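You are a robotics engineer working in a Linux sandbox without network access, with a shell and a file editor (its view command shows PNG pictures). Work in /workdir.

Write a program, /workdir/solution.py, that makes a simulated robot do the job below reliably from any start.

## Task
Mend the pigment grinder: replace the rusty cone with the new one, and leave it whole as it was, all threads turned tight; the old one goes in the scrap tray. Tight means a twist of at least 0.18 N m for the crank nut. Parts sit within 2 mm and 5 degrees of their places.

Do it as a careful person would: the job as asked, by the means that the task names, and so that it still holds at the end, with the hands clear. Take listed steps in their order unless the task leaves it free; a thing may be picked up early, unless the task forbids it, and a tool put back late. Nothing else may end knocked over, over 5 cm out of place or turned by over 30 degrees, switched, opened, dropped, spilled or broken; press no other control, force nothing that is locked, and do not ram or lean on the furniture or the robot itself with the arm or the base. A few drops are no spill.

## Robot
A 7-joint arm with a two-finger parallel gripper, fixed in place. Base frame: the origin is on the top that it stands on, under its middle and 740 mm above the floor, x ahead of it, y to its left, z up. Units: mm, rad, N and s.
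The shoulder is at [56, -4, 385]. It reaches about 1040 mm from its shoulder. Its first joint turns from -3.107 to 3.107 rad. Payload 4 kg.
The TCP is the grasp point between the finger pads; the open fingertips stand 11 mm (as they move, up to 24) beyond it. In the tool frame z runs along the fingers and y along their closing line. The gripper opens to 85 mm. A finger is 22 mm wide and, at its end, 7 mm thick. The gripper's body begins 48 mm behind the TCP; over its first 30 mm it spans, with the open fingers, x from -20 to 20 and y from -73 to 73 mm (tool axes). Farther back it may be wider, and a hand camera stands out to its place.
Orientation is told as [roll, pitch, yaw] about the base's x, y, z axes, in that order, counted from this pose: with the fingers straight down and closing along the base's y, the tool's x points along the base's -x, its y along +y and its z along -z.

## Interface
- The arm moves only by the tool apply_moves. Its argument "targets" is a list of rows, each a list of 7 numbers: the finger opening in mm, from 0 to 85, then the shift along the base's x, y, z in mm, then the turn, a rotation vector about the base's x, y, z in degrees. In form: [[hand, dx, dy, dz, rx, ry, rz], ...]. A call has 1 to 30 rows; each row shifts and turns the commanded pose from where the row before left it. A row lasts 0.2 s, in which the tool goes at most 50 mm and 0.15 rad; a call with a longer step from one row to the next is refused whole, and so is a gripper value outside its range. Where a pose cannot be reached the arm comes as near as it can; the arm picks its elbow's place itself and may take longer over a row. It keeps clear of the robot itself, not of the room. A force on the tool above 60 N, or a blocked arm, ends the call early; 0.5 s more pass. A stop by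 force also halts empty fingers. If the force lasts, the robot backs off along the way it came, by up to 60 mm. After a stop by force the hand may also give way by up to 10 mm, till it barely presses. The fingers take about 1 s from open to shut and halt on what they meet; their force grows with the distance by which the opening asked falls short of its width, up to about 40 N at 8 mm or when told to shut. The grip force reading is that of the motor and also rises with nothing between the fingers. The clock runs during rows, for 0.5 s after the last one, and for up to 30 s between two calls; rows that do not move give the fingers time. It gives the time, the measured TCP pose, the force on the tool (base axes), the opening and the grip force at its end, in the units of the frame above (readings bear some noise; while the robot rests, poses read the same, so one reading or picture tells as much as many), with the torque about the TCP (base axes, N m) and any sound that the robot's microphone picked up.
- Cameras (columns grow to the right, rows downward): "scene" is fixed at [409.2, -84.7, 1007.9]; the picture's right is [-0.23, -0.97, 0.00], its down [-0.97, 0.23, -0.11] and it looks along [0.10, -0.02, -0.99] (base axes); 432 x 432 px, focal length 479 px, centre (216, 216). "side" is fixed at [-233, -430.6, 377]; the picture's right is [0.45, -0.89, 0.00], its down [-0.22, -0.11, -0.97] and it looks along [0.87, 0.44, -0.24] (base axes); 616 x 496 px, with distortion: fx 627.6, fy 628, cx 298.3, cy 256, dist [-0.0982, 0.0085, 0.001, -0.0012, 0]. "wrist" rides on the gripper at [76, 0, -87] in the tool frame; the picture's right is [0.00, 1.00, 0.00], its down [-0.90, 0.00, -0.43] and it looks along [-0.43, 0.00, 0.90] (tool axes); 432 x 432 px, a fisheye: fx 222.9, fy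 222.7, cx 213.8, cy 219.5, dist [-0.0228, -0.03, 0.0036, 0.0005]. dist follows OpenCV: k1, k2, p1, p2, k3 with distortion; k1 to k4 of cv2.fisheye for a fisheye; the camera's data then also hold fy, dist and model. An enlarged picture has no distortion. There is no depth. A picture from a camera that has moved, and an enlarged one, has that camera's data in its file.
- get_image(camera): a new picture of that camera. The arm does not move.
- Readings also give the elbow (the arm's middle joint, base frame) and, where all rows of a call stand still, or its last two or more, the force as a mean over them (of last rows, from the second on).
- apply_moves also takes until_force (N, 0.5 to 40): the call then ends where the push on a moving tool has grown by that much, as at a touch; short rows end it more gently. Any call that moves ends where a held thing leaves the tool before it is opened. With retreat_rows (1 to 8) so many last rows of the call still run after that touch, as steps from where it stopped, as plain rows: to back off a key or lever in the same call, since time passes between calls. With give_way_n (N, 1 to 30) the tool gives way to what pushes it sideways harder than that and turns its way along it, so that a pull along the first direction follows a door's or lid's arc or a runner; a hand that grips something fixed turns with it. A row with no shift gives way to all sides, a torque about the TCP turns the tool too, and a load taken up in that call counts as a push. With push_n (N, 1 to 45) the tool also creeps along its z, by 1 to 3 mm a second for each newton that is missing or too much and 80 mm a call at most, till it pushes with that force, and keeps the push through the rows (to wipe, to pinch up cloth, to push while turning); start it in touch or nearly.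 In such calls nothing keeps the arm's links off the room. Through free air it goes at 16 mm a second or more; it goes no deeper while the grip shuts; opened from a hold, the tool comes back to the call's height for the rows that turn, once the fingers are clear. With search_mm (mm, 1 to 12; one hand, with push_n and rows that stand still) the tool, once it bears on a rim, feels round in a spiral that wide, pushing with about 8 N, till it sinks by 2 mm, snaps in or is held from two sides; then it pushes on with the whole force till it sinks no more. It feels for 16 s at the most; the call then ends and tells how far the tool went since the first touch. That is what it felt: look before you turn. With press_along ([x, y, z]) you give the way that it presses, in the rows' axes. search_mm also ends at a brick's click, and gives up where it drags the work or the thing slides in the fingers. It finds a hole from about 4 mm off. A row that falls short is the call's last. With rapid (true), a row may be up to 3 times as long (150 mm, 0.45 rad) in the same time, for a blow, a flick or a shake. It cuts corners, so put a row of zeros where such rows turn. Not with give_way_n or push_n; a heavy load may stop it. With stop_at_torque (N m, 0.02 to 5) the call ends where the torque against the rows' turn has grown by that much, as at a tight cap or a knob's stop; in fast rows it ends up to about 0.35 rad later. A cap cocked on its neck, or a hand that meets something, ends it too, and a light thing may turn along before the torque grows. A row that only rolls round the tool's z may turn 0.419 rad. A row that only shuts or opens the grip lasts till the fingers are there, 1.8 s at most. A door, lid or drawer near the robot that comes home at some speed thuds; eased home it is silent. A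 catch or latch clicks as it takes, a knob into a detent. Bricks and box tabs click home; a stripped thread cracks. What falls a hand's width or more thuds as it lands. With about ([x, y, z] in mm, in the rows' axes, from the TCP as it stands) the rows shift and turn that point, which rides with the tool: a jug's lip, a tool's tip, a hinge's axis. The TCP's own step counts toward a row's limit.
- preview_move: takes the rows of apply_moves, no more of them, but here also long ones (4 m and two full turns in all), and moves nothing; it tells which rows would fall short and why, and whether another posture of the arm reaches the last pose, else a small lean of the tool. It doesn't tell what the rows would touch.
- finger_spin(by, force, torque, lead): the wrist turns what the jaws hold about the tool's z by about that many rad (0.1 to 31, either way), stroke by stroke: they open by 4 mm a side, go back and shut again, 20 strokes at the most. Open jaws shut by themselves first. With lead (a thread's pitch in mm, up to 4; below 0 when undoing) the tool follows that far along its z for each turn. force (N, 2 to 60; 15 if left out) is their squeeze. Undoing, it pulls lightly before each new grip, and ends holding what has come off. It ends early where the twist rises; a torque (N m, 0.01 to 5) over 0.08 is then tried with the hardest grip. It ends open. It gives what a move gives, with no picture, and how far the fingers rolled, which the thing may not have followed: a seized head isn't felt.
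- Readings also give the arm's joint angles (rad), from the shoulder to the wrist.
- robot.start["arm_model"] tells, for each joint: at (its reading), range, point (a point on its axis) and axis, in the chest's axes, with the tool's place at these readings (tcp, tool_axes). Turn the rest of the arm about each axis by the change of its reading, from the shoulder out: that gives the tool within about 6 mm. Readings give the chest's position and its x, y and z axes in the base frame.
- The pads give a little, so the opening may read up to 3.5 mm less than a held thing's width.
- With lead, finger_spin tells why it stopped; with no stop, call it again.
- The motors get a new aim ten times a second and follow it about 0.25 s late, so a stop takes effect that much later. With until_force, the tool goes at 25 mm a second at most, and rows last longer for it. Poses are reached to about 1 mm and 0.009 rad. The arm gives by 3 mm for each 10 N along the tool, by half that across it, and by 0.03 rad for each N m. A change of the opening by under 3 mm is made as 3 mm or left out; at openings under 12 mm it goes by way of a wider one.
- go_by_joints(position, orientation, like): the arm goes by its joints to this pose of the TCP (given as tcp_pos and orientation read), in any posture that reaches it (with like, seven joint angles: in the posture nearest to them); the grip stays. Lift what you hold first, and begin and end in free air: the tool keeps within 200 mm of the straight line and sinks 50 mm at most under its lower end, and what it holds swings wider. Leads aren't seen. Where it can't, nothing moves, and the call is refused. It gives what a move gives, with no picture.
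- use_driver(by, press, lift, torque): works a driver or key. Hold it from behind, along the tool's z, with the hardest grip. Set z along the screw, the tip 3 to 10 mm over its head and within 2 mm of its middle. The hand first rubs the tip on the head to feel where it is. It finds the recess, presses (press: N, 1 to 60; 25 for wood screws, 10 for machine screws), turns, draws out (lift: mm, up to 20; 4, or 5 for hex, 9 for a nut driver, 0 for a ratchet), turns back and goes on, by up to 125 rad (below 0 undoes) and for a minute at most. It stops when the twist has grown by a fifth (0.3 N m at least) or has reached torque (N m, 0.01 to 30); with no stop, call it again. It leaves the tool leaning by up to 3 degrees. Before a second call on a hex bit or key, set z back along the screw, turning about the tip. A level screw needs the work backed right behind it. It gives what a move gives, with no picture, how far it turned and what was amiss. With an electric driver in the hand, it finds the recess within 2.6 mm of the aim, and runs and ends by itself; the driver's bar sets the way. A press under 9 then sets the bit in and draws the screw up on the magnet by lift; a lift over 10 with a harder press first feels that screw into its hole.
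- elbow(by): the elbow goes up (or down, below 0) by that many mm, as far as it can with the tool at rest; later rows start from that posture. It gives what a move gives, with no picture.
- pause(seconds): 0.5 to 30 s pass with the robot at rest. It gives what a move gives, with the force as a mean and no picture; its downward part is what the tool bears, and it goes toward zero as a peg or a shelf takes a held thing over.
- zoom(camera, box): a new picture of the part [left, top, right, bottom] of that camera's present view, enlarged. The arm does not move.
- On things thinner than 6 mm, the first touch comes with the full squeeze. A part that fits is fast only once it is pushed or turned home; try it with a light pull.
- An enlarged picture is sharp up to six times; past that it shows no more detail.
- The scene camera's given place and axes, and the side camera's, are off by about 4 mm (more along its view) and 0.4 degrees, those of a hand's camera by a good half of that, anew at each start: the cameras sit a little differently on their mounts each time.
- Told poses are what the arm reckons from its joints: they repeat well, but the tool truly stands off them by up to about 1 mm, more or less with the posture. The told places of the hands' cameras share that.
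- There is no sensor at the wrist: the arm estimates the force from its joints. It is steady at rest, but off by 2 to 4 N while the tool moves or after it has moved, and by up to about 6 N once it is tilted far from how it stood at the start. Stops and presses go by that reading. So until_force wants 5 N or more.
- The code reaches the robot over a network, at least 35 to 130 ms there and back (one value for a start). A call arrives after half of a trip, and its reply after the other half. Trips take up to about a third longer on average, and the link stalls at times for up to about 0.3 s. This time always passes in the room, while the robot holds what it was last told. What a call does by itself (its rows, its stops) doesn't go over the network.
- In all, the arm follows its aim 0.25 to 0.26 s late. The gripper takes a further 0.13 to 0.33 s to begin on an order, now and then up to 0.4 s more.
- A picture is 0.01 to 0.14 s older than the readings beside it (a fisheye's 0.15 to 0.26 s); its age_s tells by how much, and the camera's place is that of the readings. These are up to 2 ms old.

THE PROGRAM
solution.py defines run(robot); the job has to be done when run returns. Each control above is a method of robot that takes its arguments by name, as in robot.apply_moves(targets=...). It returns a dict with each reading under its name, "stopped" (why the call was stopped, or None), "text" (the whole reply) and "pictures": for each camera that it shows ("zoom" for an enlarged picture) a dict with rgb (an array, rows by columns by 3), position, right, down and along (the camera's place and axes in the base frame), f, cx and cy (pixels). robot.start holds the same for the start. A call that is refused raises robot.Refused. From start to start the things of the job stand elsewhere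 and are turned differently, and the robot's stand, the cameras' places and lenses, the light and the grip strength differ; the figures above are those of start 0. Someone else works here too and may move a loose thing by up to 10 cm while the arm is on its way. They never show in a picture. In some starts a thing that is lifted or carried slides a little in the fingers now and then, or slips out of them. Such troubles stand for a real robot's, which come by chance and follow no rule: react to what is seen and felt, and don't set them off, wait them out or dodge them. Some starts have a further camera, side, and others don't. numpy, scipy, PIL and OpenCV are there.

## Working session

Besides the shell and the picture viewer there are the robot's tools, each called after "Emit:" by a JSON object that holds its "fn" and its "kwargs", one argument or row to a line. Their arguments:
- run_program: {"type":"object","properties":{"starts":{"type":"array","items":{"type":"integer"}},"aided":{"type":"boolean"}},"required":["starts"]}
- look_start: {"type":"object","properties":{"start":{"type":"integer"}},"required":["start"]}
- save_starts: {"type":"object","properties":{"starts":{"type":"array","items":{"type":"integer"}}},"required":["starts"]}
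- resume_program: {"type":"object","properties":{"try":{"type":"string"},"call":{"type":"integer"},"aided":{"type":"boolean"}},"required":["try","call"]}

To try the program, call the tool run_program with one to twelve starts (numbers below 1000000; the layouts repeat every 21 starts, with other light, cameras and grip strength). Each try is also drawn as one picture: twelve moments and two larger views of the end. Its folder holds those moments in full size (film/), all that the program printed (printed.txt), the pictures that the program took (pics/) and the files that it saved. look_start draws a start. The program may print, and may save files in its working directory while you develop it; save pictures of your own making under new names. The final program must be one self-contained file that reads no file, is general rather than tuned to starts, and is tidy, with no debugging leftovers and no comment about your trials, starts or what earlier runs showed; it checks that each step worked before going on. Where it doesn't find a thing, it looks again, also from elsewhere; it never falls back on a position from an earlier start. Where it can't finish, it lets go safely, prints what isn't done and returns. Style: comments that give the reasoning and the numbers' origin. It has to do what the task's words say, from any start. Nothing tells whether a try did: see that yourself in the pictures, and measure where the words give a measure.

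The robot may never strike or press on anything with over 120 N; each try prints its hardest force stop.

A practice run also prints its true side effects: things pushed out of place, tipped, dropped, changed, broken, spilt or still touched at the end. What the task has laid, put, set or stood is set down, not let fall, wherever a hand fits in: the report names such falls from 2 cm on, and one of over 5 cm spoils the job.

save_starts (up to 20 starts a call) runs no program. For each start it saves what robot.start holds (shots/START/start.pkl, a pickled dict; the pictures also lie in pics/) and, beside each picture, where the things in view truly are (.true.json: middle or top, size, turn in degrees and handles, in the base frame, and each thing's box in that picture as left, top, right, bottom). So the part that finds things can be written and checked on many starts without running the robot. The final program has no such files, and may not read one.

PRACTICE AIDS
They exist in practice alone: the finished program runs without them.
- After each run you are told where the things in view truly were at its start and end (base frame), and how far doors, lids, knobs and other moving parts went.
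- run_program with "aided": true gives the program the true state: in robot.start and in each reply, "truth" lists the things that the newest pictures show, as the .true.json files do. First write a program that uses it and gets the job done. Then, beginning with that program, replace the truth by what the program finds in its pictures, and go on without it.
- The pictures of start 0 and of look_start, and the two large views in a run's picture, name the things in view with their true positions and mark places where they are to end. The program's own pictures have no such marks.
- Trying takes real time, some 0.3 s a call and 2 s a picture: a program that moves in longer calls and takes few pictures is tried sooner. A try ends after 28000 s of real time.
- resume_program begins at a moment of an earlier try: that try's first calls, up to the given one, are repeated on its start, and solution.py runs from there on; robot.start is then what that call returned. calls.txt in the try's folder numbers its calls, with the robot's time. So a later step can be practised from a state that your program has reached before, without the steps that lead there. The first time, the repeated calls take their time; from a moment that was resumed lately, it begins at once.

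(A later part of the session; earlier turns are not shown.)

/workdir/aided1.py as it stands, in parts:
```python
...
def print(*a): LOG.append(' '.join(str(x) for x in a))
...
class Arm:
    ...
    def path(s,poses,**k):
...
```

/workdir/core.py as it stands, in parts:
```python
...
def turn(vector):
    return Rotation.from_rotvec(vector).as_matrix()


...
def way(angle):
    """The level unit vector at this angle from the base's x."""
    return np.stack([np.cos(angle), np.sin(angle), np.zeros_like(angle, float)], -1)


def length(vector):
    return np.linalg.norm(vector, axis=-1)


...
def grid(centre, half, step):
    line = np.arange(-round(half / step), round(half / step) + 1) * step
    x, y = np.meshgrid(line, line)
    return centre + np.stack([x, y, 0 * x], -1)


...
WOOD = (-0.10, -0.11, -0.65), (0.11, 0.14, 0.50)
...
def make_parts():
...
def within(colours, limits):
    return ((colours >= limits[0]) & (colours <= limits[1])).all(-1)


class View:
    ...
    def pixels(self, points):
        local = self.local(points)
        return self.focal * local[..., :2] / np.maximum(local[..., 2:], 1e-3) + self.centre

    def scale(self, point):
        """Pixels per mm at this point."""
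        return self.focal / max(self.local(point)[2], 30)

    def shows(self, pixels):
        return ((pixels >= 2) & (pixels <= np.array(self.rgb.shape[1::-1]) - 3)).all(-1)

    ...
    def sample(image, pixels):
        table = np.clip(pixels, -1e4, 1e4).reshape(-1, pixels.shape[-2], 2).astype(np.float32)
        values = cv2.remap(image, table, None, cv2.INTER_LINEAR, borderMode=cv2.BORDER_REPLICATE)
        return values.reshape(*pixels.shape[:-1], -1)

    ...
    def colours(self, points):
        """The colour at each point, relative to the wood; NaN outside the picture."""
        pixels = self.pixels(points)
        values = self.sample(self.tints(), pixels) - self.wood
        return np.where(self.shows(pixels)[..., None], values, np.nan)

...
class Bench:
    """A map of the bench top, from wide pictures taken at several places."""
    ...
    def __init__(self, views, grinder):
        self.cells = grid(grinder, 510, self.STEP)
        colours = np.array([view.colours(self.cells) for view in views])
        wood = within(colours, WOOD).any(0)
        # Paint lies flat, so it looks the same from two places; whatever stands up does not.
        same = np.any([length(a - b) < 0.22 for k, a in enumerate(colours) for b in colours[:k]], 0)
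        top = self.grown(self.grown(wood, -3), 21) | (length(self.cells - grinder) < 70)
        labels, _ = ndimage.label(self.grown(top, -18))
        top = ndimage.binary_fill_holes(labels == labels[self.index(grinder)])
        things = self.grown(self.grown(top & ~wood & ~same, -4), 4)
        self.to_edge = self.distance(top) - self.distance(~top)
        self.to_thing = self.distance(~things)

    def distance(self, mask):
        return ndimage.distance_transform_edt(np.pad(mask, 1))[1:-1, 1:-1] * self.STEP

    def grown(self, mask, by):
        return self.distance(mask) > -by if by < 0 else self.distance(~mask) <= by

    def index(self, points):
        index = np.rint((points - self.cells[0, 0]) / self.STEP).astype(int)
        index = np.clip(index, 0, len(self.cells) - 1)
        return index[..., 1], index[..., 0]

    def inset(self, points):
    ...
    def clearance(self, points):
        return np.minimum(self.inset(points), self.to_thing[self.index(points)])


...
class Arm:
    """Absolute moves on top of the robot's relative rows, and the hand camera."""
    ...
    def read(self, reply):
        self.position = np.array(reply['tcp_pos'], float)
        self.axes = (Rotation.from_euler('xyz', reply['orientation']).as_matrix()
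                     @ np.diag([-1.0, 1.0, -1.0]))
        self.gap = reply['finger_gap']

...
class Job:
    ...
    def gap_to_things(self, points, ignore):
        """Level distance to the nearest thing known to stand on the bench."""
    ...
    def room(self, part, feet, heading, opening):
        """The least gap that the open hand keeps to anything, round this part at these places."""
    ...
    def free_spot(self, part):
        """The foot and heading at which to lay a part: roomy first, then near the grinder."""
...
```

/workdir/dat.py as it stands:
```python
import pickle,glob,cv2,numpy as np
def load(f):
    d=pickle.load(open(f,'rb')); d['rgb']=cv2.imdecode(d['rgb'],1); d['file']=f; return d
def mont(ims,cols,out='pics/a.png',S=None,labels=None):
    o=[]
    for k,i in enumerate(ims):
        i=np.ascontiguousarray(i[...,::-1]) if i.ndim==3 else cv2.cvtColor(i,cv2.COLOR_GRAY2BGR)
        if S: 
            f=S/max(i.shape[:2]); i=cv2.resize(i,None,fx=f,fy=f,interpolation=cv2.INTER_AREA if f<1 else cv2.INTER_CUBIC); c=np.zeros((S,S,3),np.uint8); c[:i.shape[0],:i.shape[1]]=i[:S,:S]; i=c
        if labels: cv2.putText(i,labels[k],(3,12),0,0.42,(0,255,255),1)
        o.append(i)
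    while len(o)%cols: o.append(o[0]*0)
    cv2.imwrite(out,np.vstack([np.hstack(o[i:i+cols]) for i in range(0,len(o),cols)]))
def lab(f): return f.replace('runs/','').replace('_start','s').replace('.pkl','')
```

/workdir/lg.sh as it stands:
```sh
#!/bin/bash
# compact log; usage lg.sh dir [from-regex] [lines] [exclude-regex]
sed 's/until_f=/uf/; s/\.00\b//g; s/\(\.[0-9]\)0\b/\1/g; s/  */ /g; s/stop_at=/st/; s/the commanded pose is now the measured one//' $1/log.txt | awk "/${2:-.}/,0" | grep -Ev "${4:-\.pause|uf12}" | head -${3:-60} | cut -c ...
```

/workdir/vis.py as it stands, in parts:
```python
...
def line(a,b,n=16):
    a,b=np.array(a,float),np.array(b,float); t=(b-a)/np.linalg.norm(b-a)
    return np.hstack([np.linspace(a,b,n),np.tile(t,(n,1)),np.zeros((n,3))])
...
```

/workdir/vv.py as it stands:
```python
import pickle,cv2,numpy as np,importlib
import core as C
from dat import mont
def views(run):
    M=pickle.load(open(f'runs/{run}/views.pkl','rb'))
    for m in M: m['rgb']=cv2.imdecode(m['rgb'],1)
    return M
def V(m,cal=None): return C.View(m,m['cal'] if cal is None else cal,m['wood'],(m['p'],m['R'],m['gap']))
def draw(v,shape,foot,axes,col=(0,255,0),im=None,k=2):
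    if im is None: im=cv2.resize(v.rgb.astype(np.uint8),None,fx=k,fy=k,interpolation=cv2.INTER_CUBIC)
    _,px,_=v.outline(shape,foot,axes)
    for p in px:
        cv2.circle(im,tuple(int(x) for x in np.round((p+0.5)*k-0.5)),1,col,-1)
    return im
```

```bash
cd /workdir && ./lg.sh runs/021_start33 "> park hopper" 60 "sight_grinder|uf12|hold " | awk '/> scrap/{exit}1'; grep -B6 "MOVED grinder leaflet" runs/021_start33/log.txt | cut -c1-150; echo =====34; ./lg.sh runs/021_start34 "> screw_on" 32 "MOVED (new|grinder|hop)|uf12"; echo ====32;  grep -B3 "can't be made" runs/021_start32/log.txt | cut -c1-150
```

```text
 234 > park hopper
 241 sight hopper True v33 0.74 [224.8 481.2 46.0] R(0.0,0.0,y0.0) err[0.8 0.2 0.0] ttilt 0 tyaw 135.0
 243 sight hopper True v34 0.69 [224.5 481.1 46.0] R(0.0,0.0,y0.0) err[0.5 0.1 0.0] ttilt 0 tyaw 135.0
 246 sight hopper True v35 0.65 [224.4 481.1 46.0] R(0.0,0.0,y0.0) err[0.4 0.1 0.0] ttilt 0 tyaw 135.0
 248 sight hopper True v36 0.62 [224.8 481.0 46.0] R(0.0,0.0,y0.0) err[-0.2 -0.0 0.0] ttilt 0 tyaw 135.0
 252 .c163 18 uf25 (225.2 481.6 182.3) F (-0.5 0.7 -3.9) tz -0.1 gap 56 
 253 free_spot hopper ([278.6 169.2 0.0] 0.66)
 258 sight_held hopper v37 0.78 grasp [0.7 -0.2 47.8] R(0.6,-0.2,y-33.3) err[0.4 0.9 -0.2] ttilt 0 tyaw 102.0
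 260 .c169 10 uf7 (278.3 168.6 55.7) F (0.5 -1.6 -2.2) tz -0.05 gap 54.8 
 262 .c170 6 uf10 (277.9 168.4 55.4) F (0.2 -0.8 -1.6) tz 0.08 gap 54.8 
 262 sight_held hopper v38 0.35 grasp [-14.8 0.6 42.8] R(-3.4,4.7,y-33.3) err[-10.4 -8.8 -7.4] ttilt 4 tyaw 95.0
 262 lower 12.57
 262 !! Mishap the hopper didn't come to bear where it should
 262 > park hopper
 262 free_spot hopper ([266.6 649.2 0.0] 1.26)
 271 sight_held hopper v39 0.37 grasp [-14.1 1.5 41.8] R(0.7,-0.3,y1.0) err[-0.8 -9.9 -10.5] ttilt 9 tyaw 129.0
 275 .c177 7 uf7 (268.7 659.3 36.7) F (0.3 -1.4 -1.1) tz 0.03 gap 54.8 
 275 lower -inf
 275 !! Mishap the hopper didn't come to bear where it should
 275 > park hopper
 275 free_spot hopper ([296.6 277.2 0.0] 0.86)
 282 sight_held hopper v40 0.39 grasp [-2.9 1.3 42.1] R(5.3,-6.8,y-21.6) err[2.3 -0.1 -5.4] ttilt 9 tyaw 106.0
 286 .c183 7 uf7 (295.8 278.4 37.8) F (2.6 -0.2 2.8) tz 0.15 gap 54.8 
 286 lower -inf
 286 !! Mishap the hopper didn't come to bear where it should
 286 > park hopper
 286 free_spot hopper ([92.6 637.2 0.0] 1.52)
 294 sight_held hopper v41 0.41 grasp [-7.4 0.3 41.1] R(0.4,0.3,y16.1) err[-0.3 -7.7 -0.5] ttilt 6 tyaw 144.0
 298 .c189 7 uf7 (93.2 647.1 38.9) F (0.7 0.5 -3.2) tz 0.07 gap 54.8 
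 298 lower -1.68
 299 !! MOVED grinder hopper (93 645 25) 144 -> (93 645 22) 143 0
 299 !! MOVED grinder leaflet (-32 449 133) 90 -> (-36 448 133) 91 0
 301 sight hopper True v42 0.84 [93.4 644.7 0.0] R(0.0,0.0,y16.1) err[0.4 -0.3 0.0] ttilt 0 tyaw 143.0
  286  free_spot hopper ([92.6 637.2 0.0] 1.52)
  294  hold hopper [-7.4 0.3 41.1] gap 54.80
  294  sight_held hopper v41 0.41 grasp [-7.4 0.3 41.1] R(0.4,0.3,y16.1) err[-0.3 -7.7 -0.5] ttilt 6 tyaw 144.0
  298  .c189 7 until_f=7 (93.20 647.10 38.90) F (0.70 0.50 -3.20) tz 0.07 gap 54.80 
  298  lower -1.68
  299  !! MOVED grinder hopper (93.00 645.00 25.00) 144.00 -> (93.00 645.00 22.00) 143.00 0
  299  !! MOVED grinder leaflet (-32.00 449.00 133.00) 90.00 -> (-36.00 448.00 133.00) 91.00 0
=====34
 431 > screw_on
 431 > start_thread
 434 sight_grinder True v85 0.51 0.53 [236.1 493.6 0.0] err[0.1 0.6 -0.0]
 438 sight nut True v86 0.81 [276.4 354.6 0.0] R(0.0,0.0,y-126.4) err[0.4 -0.4 0.0] ttilt 0 tyaw 122.0
 440 sight nut True v87 0.81 [276.3 354.5 0.0] R(0.0,0.0,y-126.4) err[0.3 -0.5 0.0] ttilt 0 tyaw 122.0
 442 sight nut True v88 0.84 [276.2 354.5 0.0] R(0.0,0.0,y-126.4) err[0.2 -0.5 0.0] ttilt 0 tyaw 122.0
 444 sight nut True v89 0.83 [277.3 353.9 0.0] R(0.0,0.0,y-126.4) err[0.3 -0.1 0.0] ttilt 0 tyaw 122.0
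 444 hold nut [0.1 0.2 29.7] gap 28.1
 451 hold nut [-0.5 0.0 29.7] gap 28.1
 451 sight_held nut v91 0.81 grasp [-0.5 0.0 29.7] R(0.1,-0.5,y-0.3) err[0.4 0.0 0.1] ttilt 0 tyaw -112.0
 456 .c327 8 uf6 (236.3 493.3 157.1) F (0.2 -1.2 7.1) tz 0.08 gap 28.1 
 456 !! Mishap the nut doesn't sit on the spindle's tip
 456 > screw_on
 456 > start_thread
 457 !! MOVED pigment grinder (236 493 65) 113 -> (236 488 65) 115 0
 461 sight_grinder True v92 0.52 0.52 [235.9 488.0 0.0] err[-0.1 -0.0 -0.0]
 465 hold nut [-0.9 0.3 37.2] gap 27.6
 465 sight_held nut v94 0.8 grasp [-0.9 0.3 37.2] R(2.0,-0.8,y-0.5) err[0.4 0.0 1.0] ttilt 2 tyaw -109.0
 471 .c336 8 uf6 (236.6 488.5 165.1) F (-0.6 -0.5 2) tz 0.06 gap 27.6 
 478 nut_is_loose False [234.8 487.5 164.5] (127 144)
 593 .c382 0 by=6.283185307179586 force=30 torque=0.3 lead=1.25 (235.8 487.6 147.9) F (1 -1.8 0.8) tz 0.03 gap 42.5 fingers rolled: 2.059 | strokes: 4 | stopped: the twist at the wrist rose 
 593 tighten (2.06 True) ((120 -139) (106 116) (0 115)) (113 113 113)
 605 .c383 0 by=6.283185307179586 force=30 torque=0.3 lead=1.25 (235.8 487.7 147.7) F (-0.4 -2.1 1.4) tz 0.02 gap 41.3 fingers rolled: 0.017 | strokes: 2 | stopped: the twist at the wrist ro
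 605 tighten (0.02 True) ((120 -141) (106 116) (0 115)) (113 113 113)
 617 .c384 0 by=6.283185307179586 force=30 torque=0.3 lead=1.25 (235.6 487.5 147.5) F (-0.6 -1.5 1.5) tz 0.15 gap 41.3 fingers rolled: 0.017 | strokes: 2 | stopped: the twist at the wrist ro
 617 tighten (0.02 True) ((120 -142) (106 116) (0 115)) (113 113 113)
 624 measure nut True v96 0.71 [236.2 488.4 120.9] R(0.0,0.0,y0.0) err[0.2 0.4 0.9] ttilt 0 tyaw -142.0
 624 > clear_away
 627 END cpu 41.09 tray [155.8 713.5 0.0] crank angle 113.05 {'pigment grinder': ([236.0, 488.0, 65.0], 115.0, 0), 'grinder crank': ([223.0, 514.0, 121.0], 116.0, 0)}
====32
  591  .c364 0 by=6.283185307179586 force=30 torque=0.3 lead=1.25 (333.30 229.80 147.70) F (1.10 1.30 -0.90) tz 0.02 gap 41.30 fingers rolled: 0.017 |
  591  tighten (0.02 True) ((120.00 99.00) (106.00 -6.00) (0.00 -7.00)) (-7.00 -7.00 -7.00)
  599  measure nut False v90 0.50 [332.9 230.1 119.9] R(0.0,0.0,y-0.0) err[-1.1 0.1 -0.1] ttilt 0 tyaw 99.0
  599  !! Mishap the nut can't be made out
```

```bash
cd /workdir && cat > q2.py <<'E'
from vv import *
import sys
rows=[]
for run in sys.argv[1:]:
    M=views(run); W=[m for m in M if m['tag'].startswith('survey')][-3:]; vs=[V(m) for m in W]
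    blk=np.array([m for m in M if 'letter r block' in m['truth']][0]['truth']['letter r block']['centre'])*C.FLAT
    B=C.Bench(vs,W[0]['spindle']); cells=C.grid(blk,90,0.6)
    ims=[v.sample(v.rgb,v.pixels(cells))*v.shows(v.pixels(cells))[...,None] for v in vs]
    ims.append(np.dstack([np.clip(B.clearance(cells)*5,0,255)]*3))
    h=[m for m in M if m['held']=='hopper' and m['tag'].startswith('sight_held')][0]
    ims.append(cv2.resize(h['rgb'],(301,301)))
    rows.append(np.hstack(ims)); print(run,[np.round(v.origin) for v in vs],[round(v.scale(blk),2) for v in vs],blk)
cv2.imwrite('pics/q1.png',np.vstack(rows)[...,::-1].astype(np.uint8))
E
python q2.py 021_start33 021_start40 018_start12 021_start24
```

```text
021_start33 [array([281., 652., 424.]), array([222., 481., 426.]), array([168., 320., 425.])] [np.float64(0.18), np.float64(0.2), np.float64(0.24)] [282. 200.   0.]
021_start40 [array([287., 640., 423.]), array([228., 470., 423.]), array([171., 310., 423.])] [np.float64(0.18), np.float64(0.21), np.float64(0.24)] [282. 200.   0.]
018_start12 [array([280., 650., 425.]), array([222., 479., 425.]), array([167., 319., 425.])] [np.float64(0.18), np.float64(0.21), np.float64(0.24)] [282. 200.   0.]
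021_start24 [array([745., -71., 425.]), array([566., -52., 426.]), array([397., -34., 425.])] [np.float64(0.16), np.float64(0.19), np.float64(0.22)] [ 200. -132.    0.]
```

View /workdir/pics/q1.png

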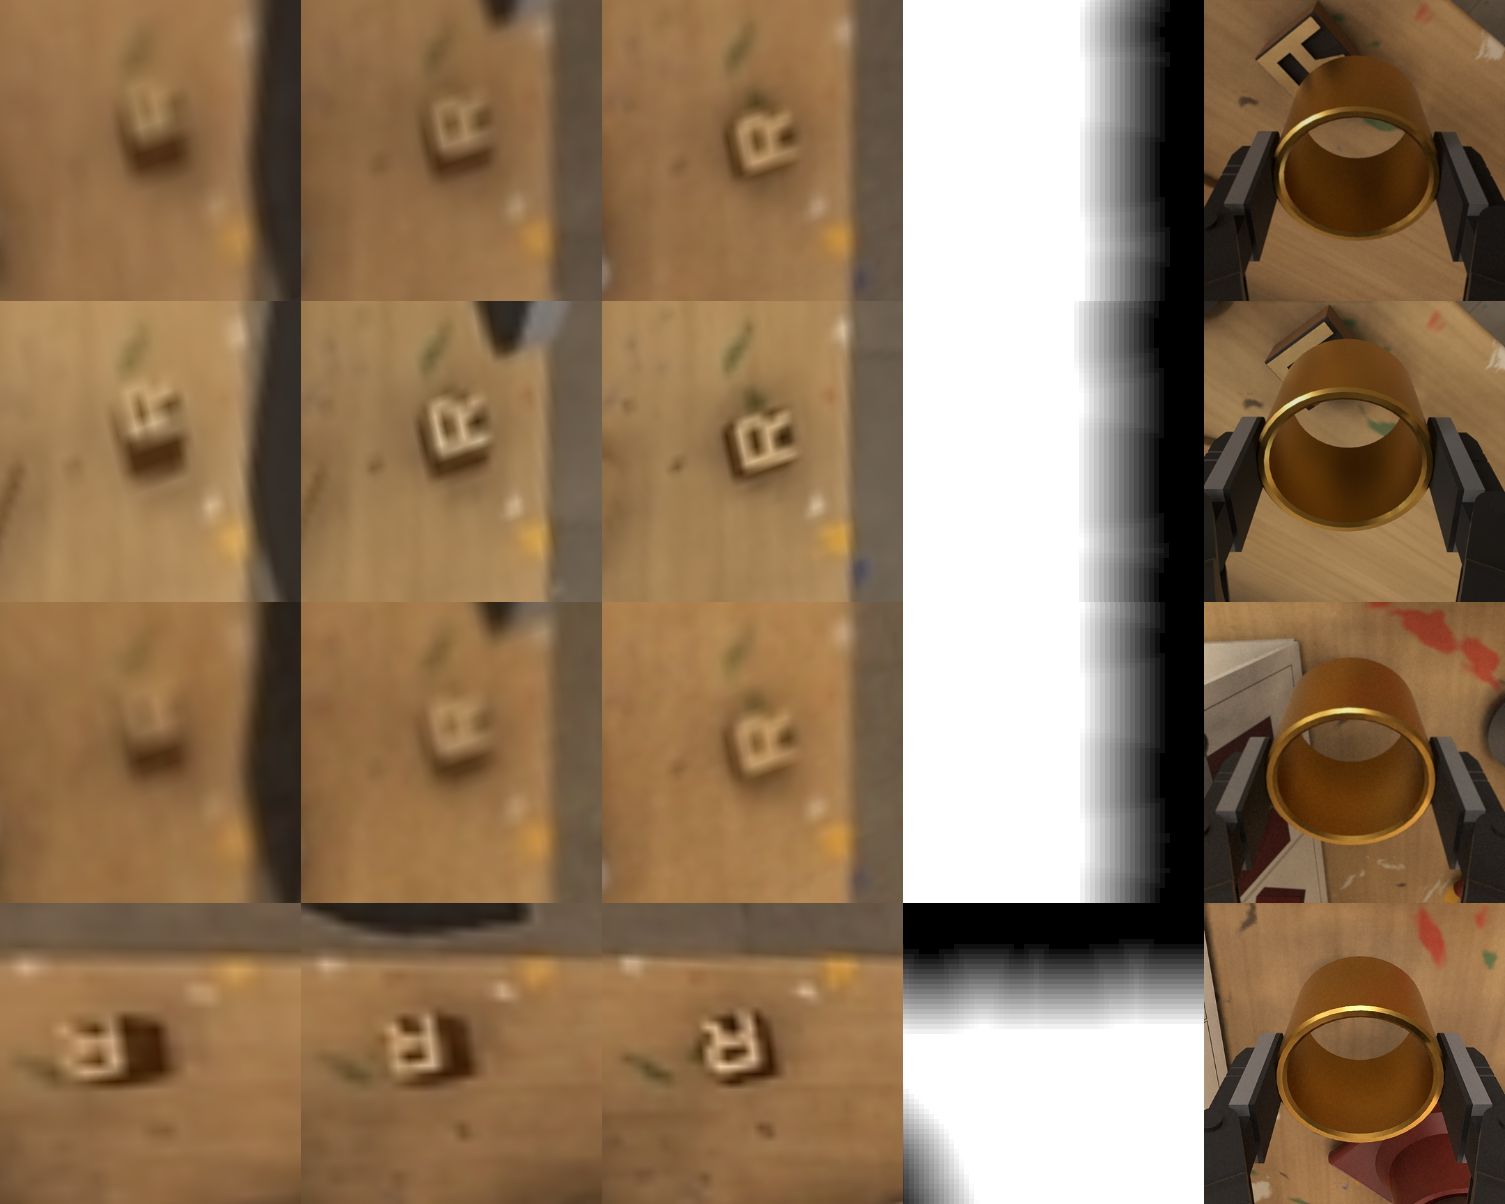

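```bash
cd /workdir && cat > q3.py <<'E'
from vv import *
import sys,glob,pickle,os
from scipy import ndimage
if not os.path.exists('wide.pkl'):
    D={}
    for run in sorted(glob.glob('runs/01[28]_*')+glob.glob('runs/021_*')):
        run=run[5:]; M=views(run); W=[m for m in M if m['tag'].startswith('survey')][-3:]
        for m in W: m.setdefault('gap',85)
        T={}
        for m in M[::-1]: T.update(m['truth'])
        D[run]=(W,T,[m for m in M if m['parts']['new cone'][0] is not None and m['tag'].startswith('reach')][0]['parts']['new cone'][0])
    pickle.dump(D,open('wide.pkl','wb'))
D=pickle.load(open('wide.pkl','rb'))
def mismatch(vs,cells):
    G=[]
    for v in vs:
        g=v.colours(cells)[...,2]; ok=np.isfinite(g); g=np.nan_to_num(g)
        G.append(np.where(ok,ndimage.gaussian_filter(g,1)-ndimage.gaussian_filter(g,5),9))
    return np.min([np.sqrt(ndimage.gaussian_filter((a-b)**2+(a>8),2)) for k,a in enumerate(G) for b in G[:k]],0)
if __name__=='__main__':
  ims=[]
  for run,(W,T,nc) in D.items():
    vs=[V(m) for m in W]; B=C.Bench(vs,W[0]['spindle']); mm=mismatch(vs,B.cells)
    blk=np.array(T['letter r block']['centre'])*C.FLAT if 'letter r block' in T else None
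    free=B.clearance(B.cells)>15; free&=(C.length(B.cells)>250)&(C.length(B.cells)<720)
    print(run[1:3]+run[9:],'blk %.3f'%(mm[C.length(B.cells-blk)<25].max() if blk is not None else 0),'free',np.round(np.percentile(mm[free],[50,90,97]),3),end=' | ')
    if run in sys.argv[1:]:
        v=vs[2]; o=v.sample(v.rgb,v.pixels(B.cells)); h=np.dstack([np.clip(mm*255/0.1,0,255)]*2+[free*120])
        ims.append(np.vstack([o,h]))
  cv2.imwrite('pics/q1.png',cv2.resize(np.hstack(ims),None,fx=1.4,fy=1.4)[...,::-1].astype(np.uint8))
E
python q3.py 021_start33 018_start12 021_start24 018_start11
```

```text
120 blk 0.168 free [0.007 0.03  0.069] | 121 blk 0.201 free [0.007 0.037 0.078] | 1210 blk 0.198 free [0.008 0.11  0.189] | 1212 blk 0.214 free [0.01  0.048 0.101] | 1213 blk 0.208 free [0.012 0.046 0.086] | 1217 blk 0.271 free [0.009 0.043 0.088] | 1219 blk 0.284 free [0.009 0.062 0.122] | 122 blk 0.290 free [0.007 0.047 0.111] | 123 blk 0.210 free [0.009 0.057 0.102] | 124 blk 0.213 free [0.011 0.045 0.081] | 125 blk 0.226 free [0.009 0.056 0.108] | 127 blk 0.134 free [0.009 0.037 0.067] | 180 blk 0.169 free [0.007 0.031 0.072] | 181 blk 0.151 free [0.006 0.034 0.071] | 1810 blk 0.189 free [0.007 0.11  0.19 ] | 1811 blk 0.201 free [0.007 0.044 0.087] | 1812 blk 0.198 free [0.01  0.046 0.097] | 1814 blk 0.245 free [0.009 0.052 0.096] | 1815 blk 0.159 free [0.009 0.052 0.132] | 182 blk 0.306 free [0.007 0.054 0.122] | 184 blk 0.218 free [0.01  0.043 0.079] | 187 blk 0.137 free [0.009 0.037 0.064] | 188 blk 0.244 free [0.01  0.058 0.125] | 189 blk 0.246 free [0.008 0.076 0.173] | 2124 blk 0.293 free [0.011 0.058 0.108] | 2126 blk 0.203 free [0.008 0.043 0.093] | 2127 blk 0.215 free [0.009 0.061 0.151] | 2128 blk 0.250 free [0.007 0.044 0.093] | 2129 blk 0.289 free [0.009 0.069 0.132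] | 2132 blk 0.275 free [0.007 0.044 0.088] | 2133 blk 0.208 free [0.009 0.05  0.105] | 2134 blk 0.194 free [0.01  0.039 0.085] | 2137 blk 0.199 free [0.006 0.049 0.103] | 2138 blk 0.249 free [0.006 0.039 0.074] | 2139 blk 0.237 free [0.01  0.038 0.073] | 2140 blk 0.272 free [0.008 0.059 0.117] | 
```

View /workdir/pics/q1.png

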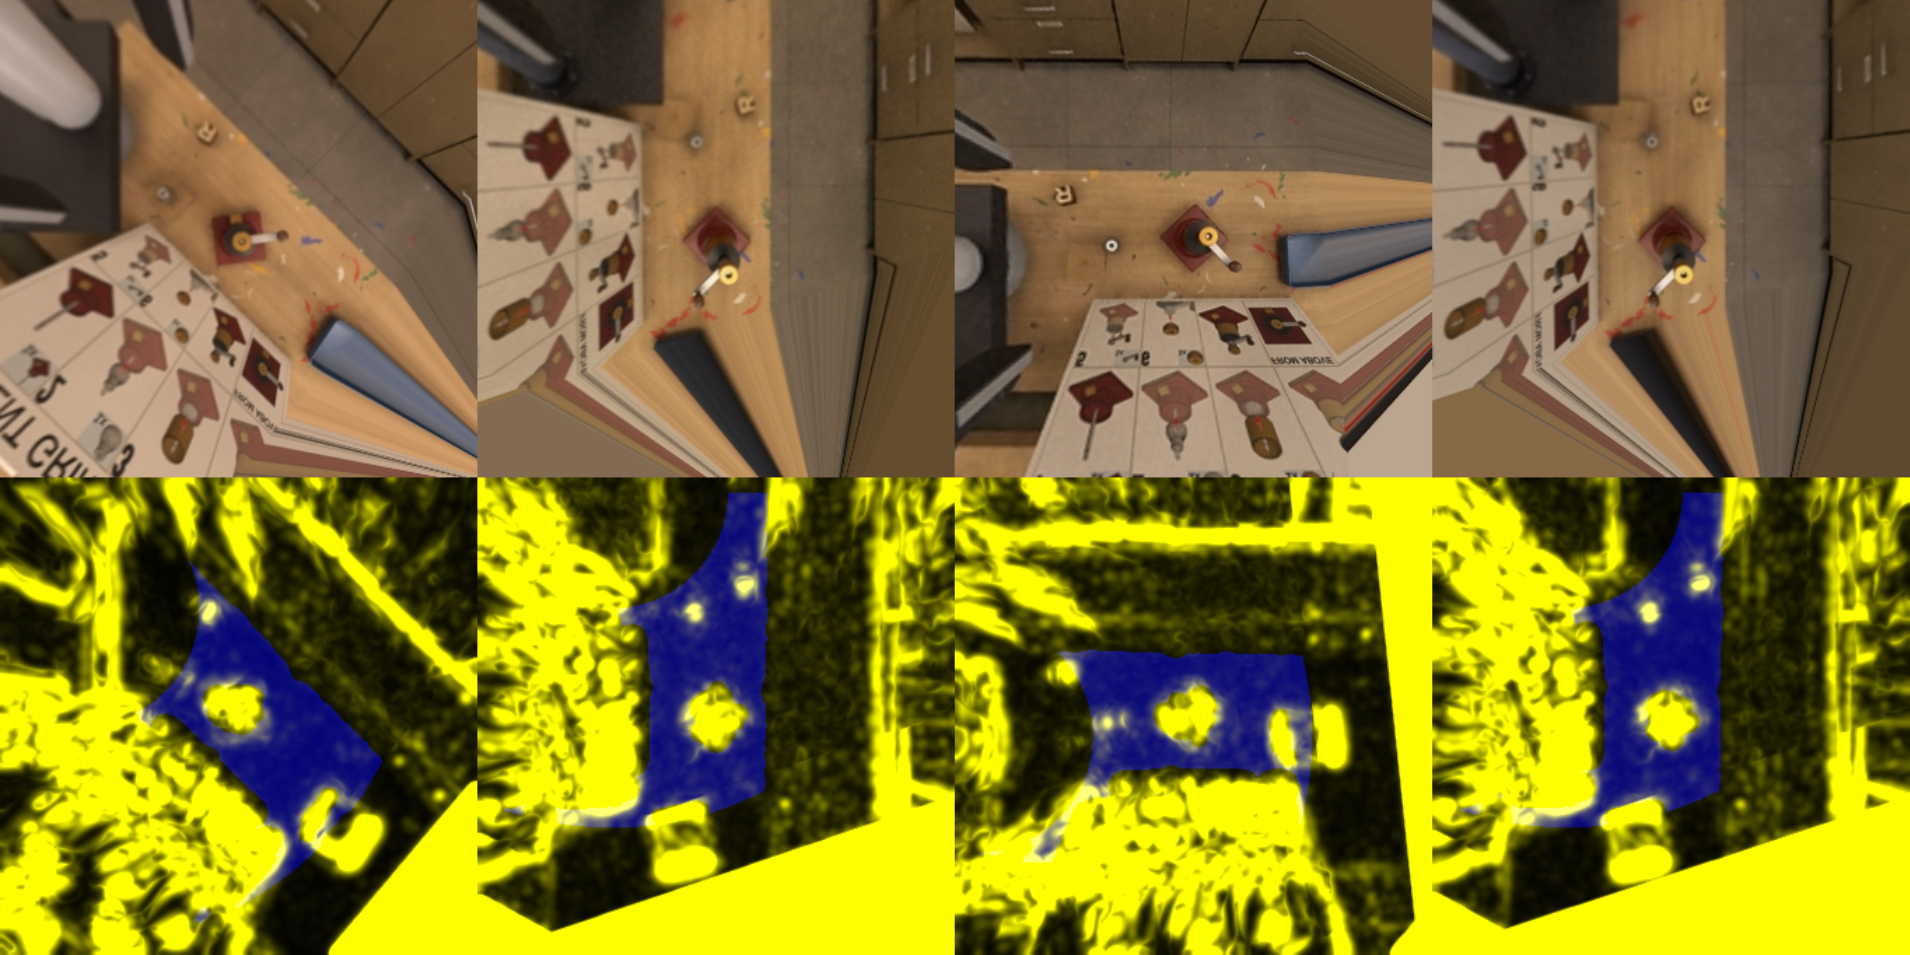

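```bash
cd /workdir && python - <<'E'
s=open('core.py').read()
def rep(a,b,n=1):
    global s
    assert s.count(a)==n,(a,s.count(a)); s=s.replace(a,b)
rep("""        wood = within(colours, WOOD).any(0)
        # Paint lies flat, so it looks the same from two places; whatever stands up does not.
        same = np.any([length(a - b) < 0.22 for k, a in enumerate(colours) for b in colours[:k]], 0)
""","""        wood = within(colours, WOOD).any(0)
""")
rep("""        things = self.grown(self.grown(top & ~wood & ~same, -4), 4)
        self.to_edge = self.distance(top) - self.distance(~top)
        self.to_thing = self.distance(~things)
""","""        self.to_edge = self.distance(top) - self.distance(~top)
        # Paint lies flat, so it looks the same from two places; whatever stands up does not, even
        # if it is wooden. Paint differs by 0.04 at most, a block 24 mm high by 0.13 and more.
        self.to_thing = self.distance(self.parallax(colours[..., 2]) < 0.06)

    @staticmethod
    def parallax(maps):
        \"\"\"How much the fine detail differs between the two maps of brightness that agree best.\"\"\"
        blur = ndimage.gaussian_filter
        detail = [blur(image, 1) - blur(image, 5) for image in np.nan_to_num(maps)]
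        unseen = np.isnan(maps)
        return np.sqrt(np.min([blur((detail[a] - detail[b]) ** 2 + (unseen[a] | unseen[b]), 2)
                               for a in range(len(maps)) for b in range(a)], 0))
""")
open('core.py','w').write(s)
E
cat > q4.py <<'E'
from q3 import *
ims=[]
for run,(W,T,nc) in D.items():
    vs=[V(m) for m in W]; j=C.Job.__new__(C.Job); a=j.arm=C.Arm.__new__(C.Arm); a.pivot=np.zeros(3)
    j.parts=C.make_parts(); j.rusty,j.new,j.hopper,j.cover,j.crank,j.nut=j.parts; j.stack=[j.rusty,j.hopper,j.cover,j.crank,j.nut]
    j.spindle=W[0]['spindle']; j.bench=C.Bench(vs,j.spindle); j.tray=np.array(T['scrap tray']['centre'])*C.FLAT; j.bad_spots=[]
    j.new.foot=nc; j.new.lost=False; j.crank.axes=W[0]['parts']['crank'][1]
    blk=np.array(T['letter r block']['centre'])*C.FLAT; out=[]
    cells=C.grid(j.spindle,330,1.5); im=vs[1].sample(vs[1].rgb,vs[1].pixels(cells)); im[j.bench.clearance(cells)<=0]*=0.5; im=np.ascontiguousarray(im.astype(np.uint8))
    px=lambda p:tuple(int(x) for x in (p-cells[0,0])[:2]/1.5)
    for p in (j.nut,j.crank,j.cover,j.hopper):
        j.stack.remove(p); p.lost=True
        try: f,h=j.free_spot(p)
        except C.Failure: out.append('NONE'); continue
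        g=min(j.room(p,f,h,p.opening),j.bench.clearance(f)-p.radius,j.gap_to_things(f,p)-p.radius)
        p.foot,p.axes,p.lost=f,C.turn(C.UP*h),False; out.append('%d/%d'%(g,C.length(f-blk)-p.radius-18))
        cv2.circle(im,px(f),int(p.radius/1.5),(0,255,0),1)
        if p.lever is not None: cv2.line(im,px(f),px(f+C.way(h)*61),(0,255,0),2)
    print(run[1:3]+'_'+run[9:],*out,end=' | ')
    if run in sys.argv[1:]: ims.append(im)
cv2.imwrite('pics/q1.png',np.hstack(ims)[...,::-1])
E
python q4.py 021_start33 021_start27 021_start24 021_start39; cat > q1.py <<'E'
from vv import *
M=views('021_start33'); P=C.make_parts()
ims=[]
for n in (37,38,39,41):
    m=M[n]; v=V(m); f,a=m['parts']['hopper']
    ims.append(cv2.resize(draw(v,P[2].shape,f,a),(441,441)))
cv2.imwrite('pics/q1.png',np.vstack([cv2.imread('pics/q1.png'),np.hstack(ims)[...,::-1]]))
E
python q1.py
```

```text
12_0 30/102 30/325 31/344 23/21 | 12_1 30/121 32/406 28/234 28/23 | 12_10 30/373 32/155 31/81 22/400 | 12_12 30/362 33/120 31/370 31/55 | 12_13 33/124 31/385 29/362 28/58 | 12_17 31/178 29/199 30/124 32/513 | 12_19 34/118 24/192 28/32 28/53 | 12_2 31/377 34/117 29/372 29/52 | 12_3 30/349 32/405 28/118 20/355 | 12_4 32/386 31/173 22/96 8/394 | 12_5 30/274 30/298 29/27 30/332 | 12_7 32/186 30/424 30/101 15/16 | 18_0 30/102 30/324 31/344 23/21 | 18_1 30/121 32/406 28/234 25/29 | 18_10 30/373 32/154 31/81 22/400 | 18_11 30/318 30/259 30/45 30/335 | 18_12 30/362 33/120 31/369 34/55 | 18_14 32/105 31/335 28/462 20/18 | 18_15 29/105 26/360 25/475 10/342 | 18_2 31/377 34/117 29/372 31/57 | 18_4 32/386 31/173 22/96 8/391 | 18_7 32/186 30/424 30/101 15/16 | 18_8 30/171 31/384 30/80 22/145 | 18_9 30/171 27/373 30/85 12/18 | 21_24 30/349 31/404 29/117 20/354 | 21_26 30/273 30/297 31/25 30/332 | 21_27 27/105 30/304 29/465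 10/323 | 21_28 32/185 30/422 30/99 14/20 | 21_29 30/170 31/384 30/79 21/145 | 21_32 30/318 30/258 30/44 30/334 | 21_33 30/363 33/120 30/368 29/54 | 21_34 31/123 31/384 28/361 30/31 | 21_37 31/208 31/381 30/244 30/173 | 21_38 31/177 30/189 30/119 32/512 | 21_39 31/321 30/332 30/375 12/14 | 21_40 34/118 24/192 28/31 28/53 | 
```

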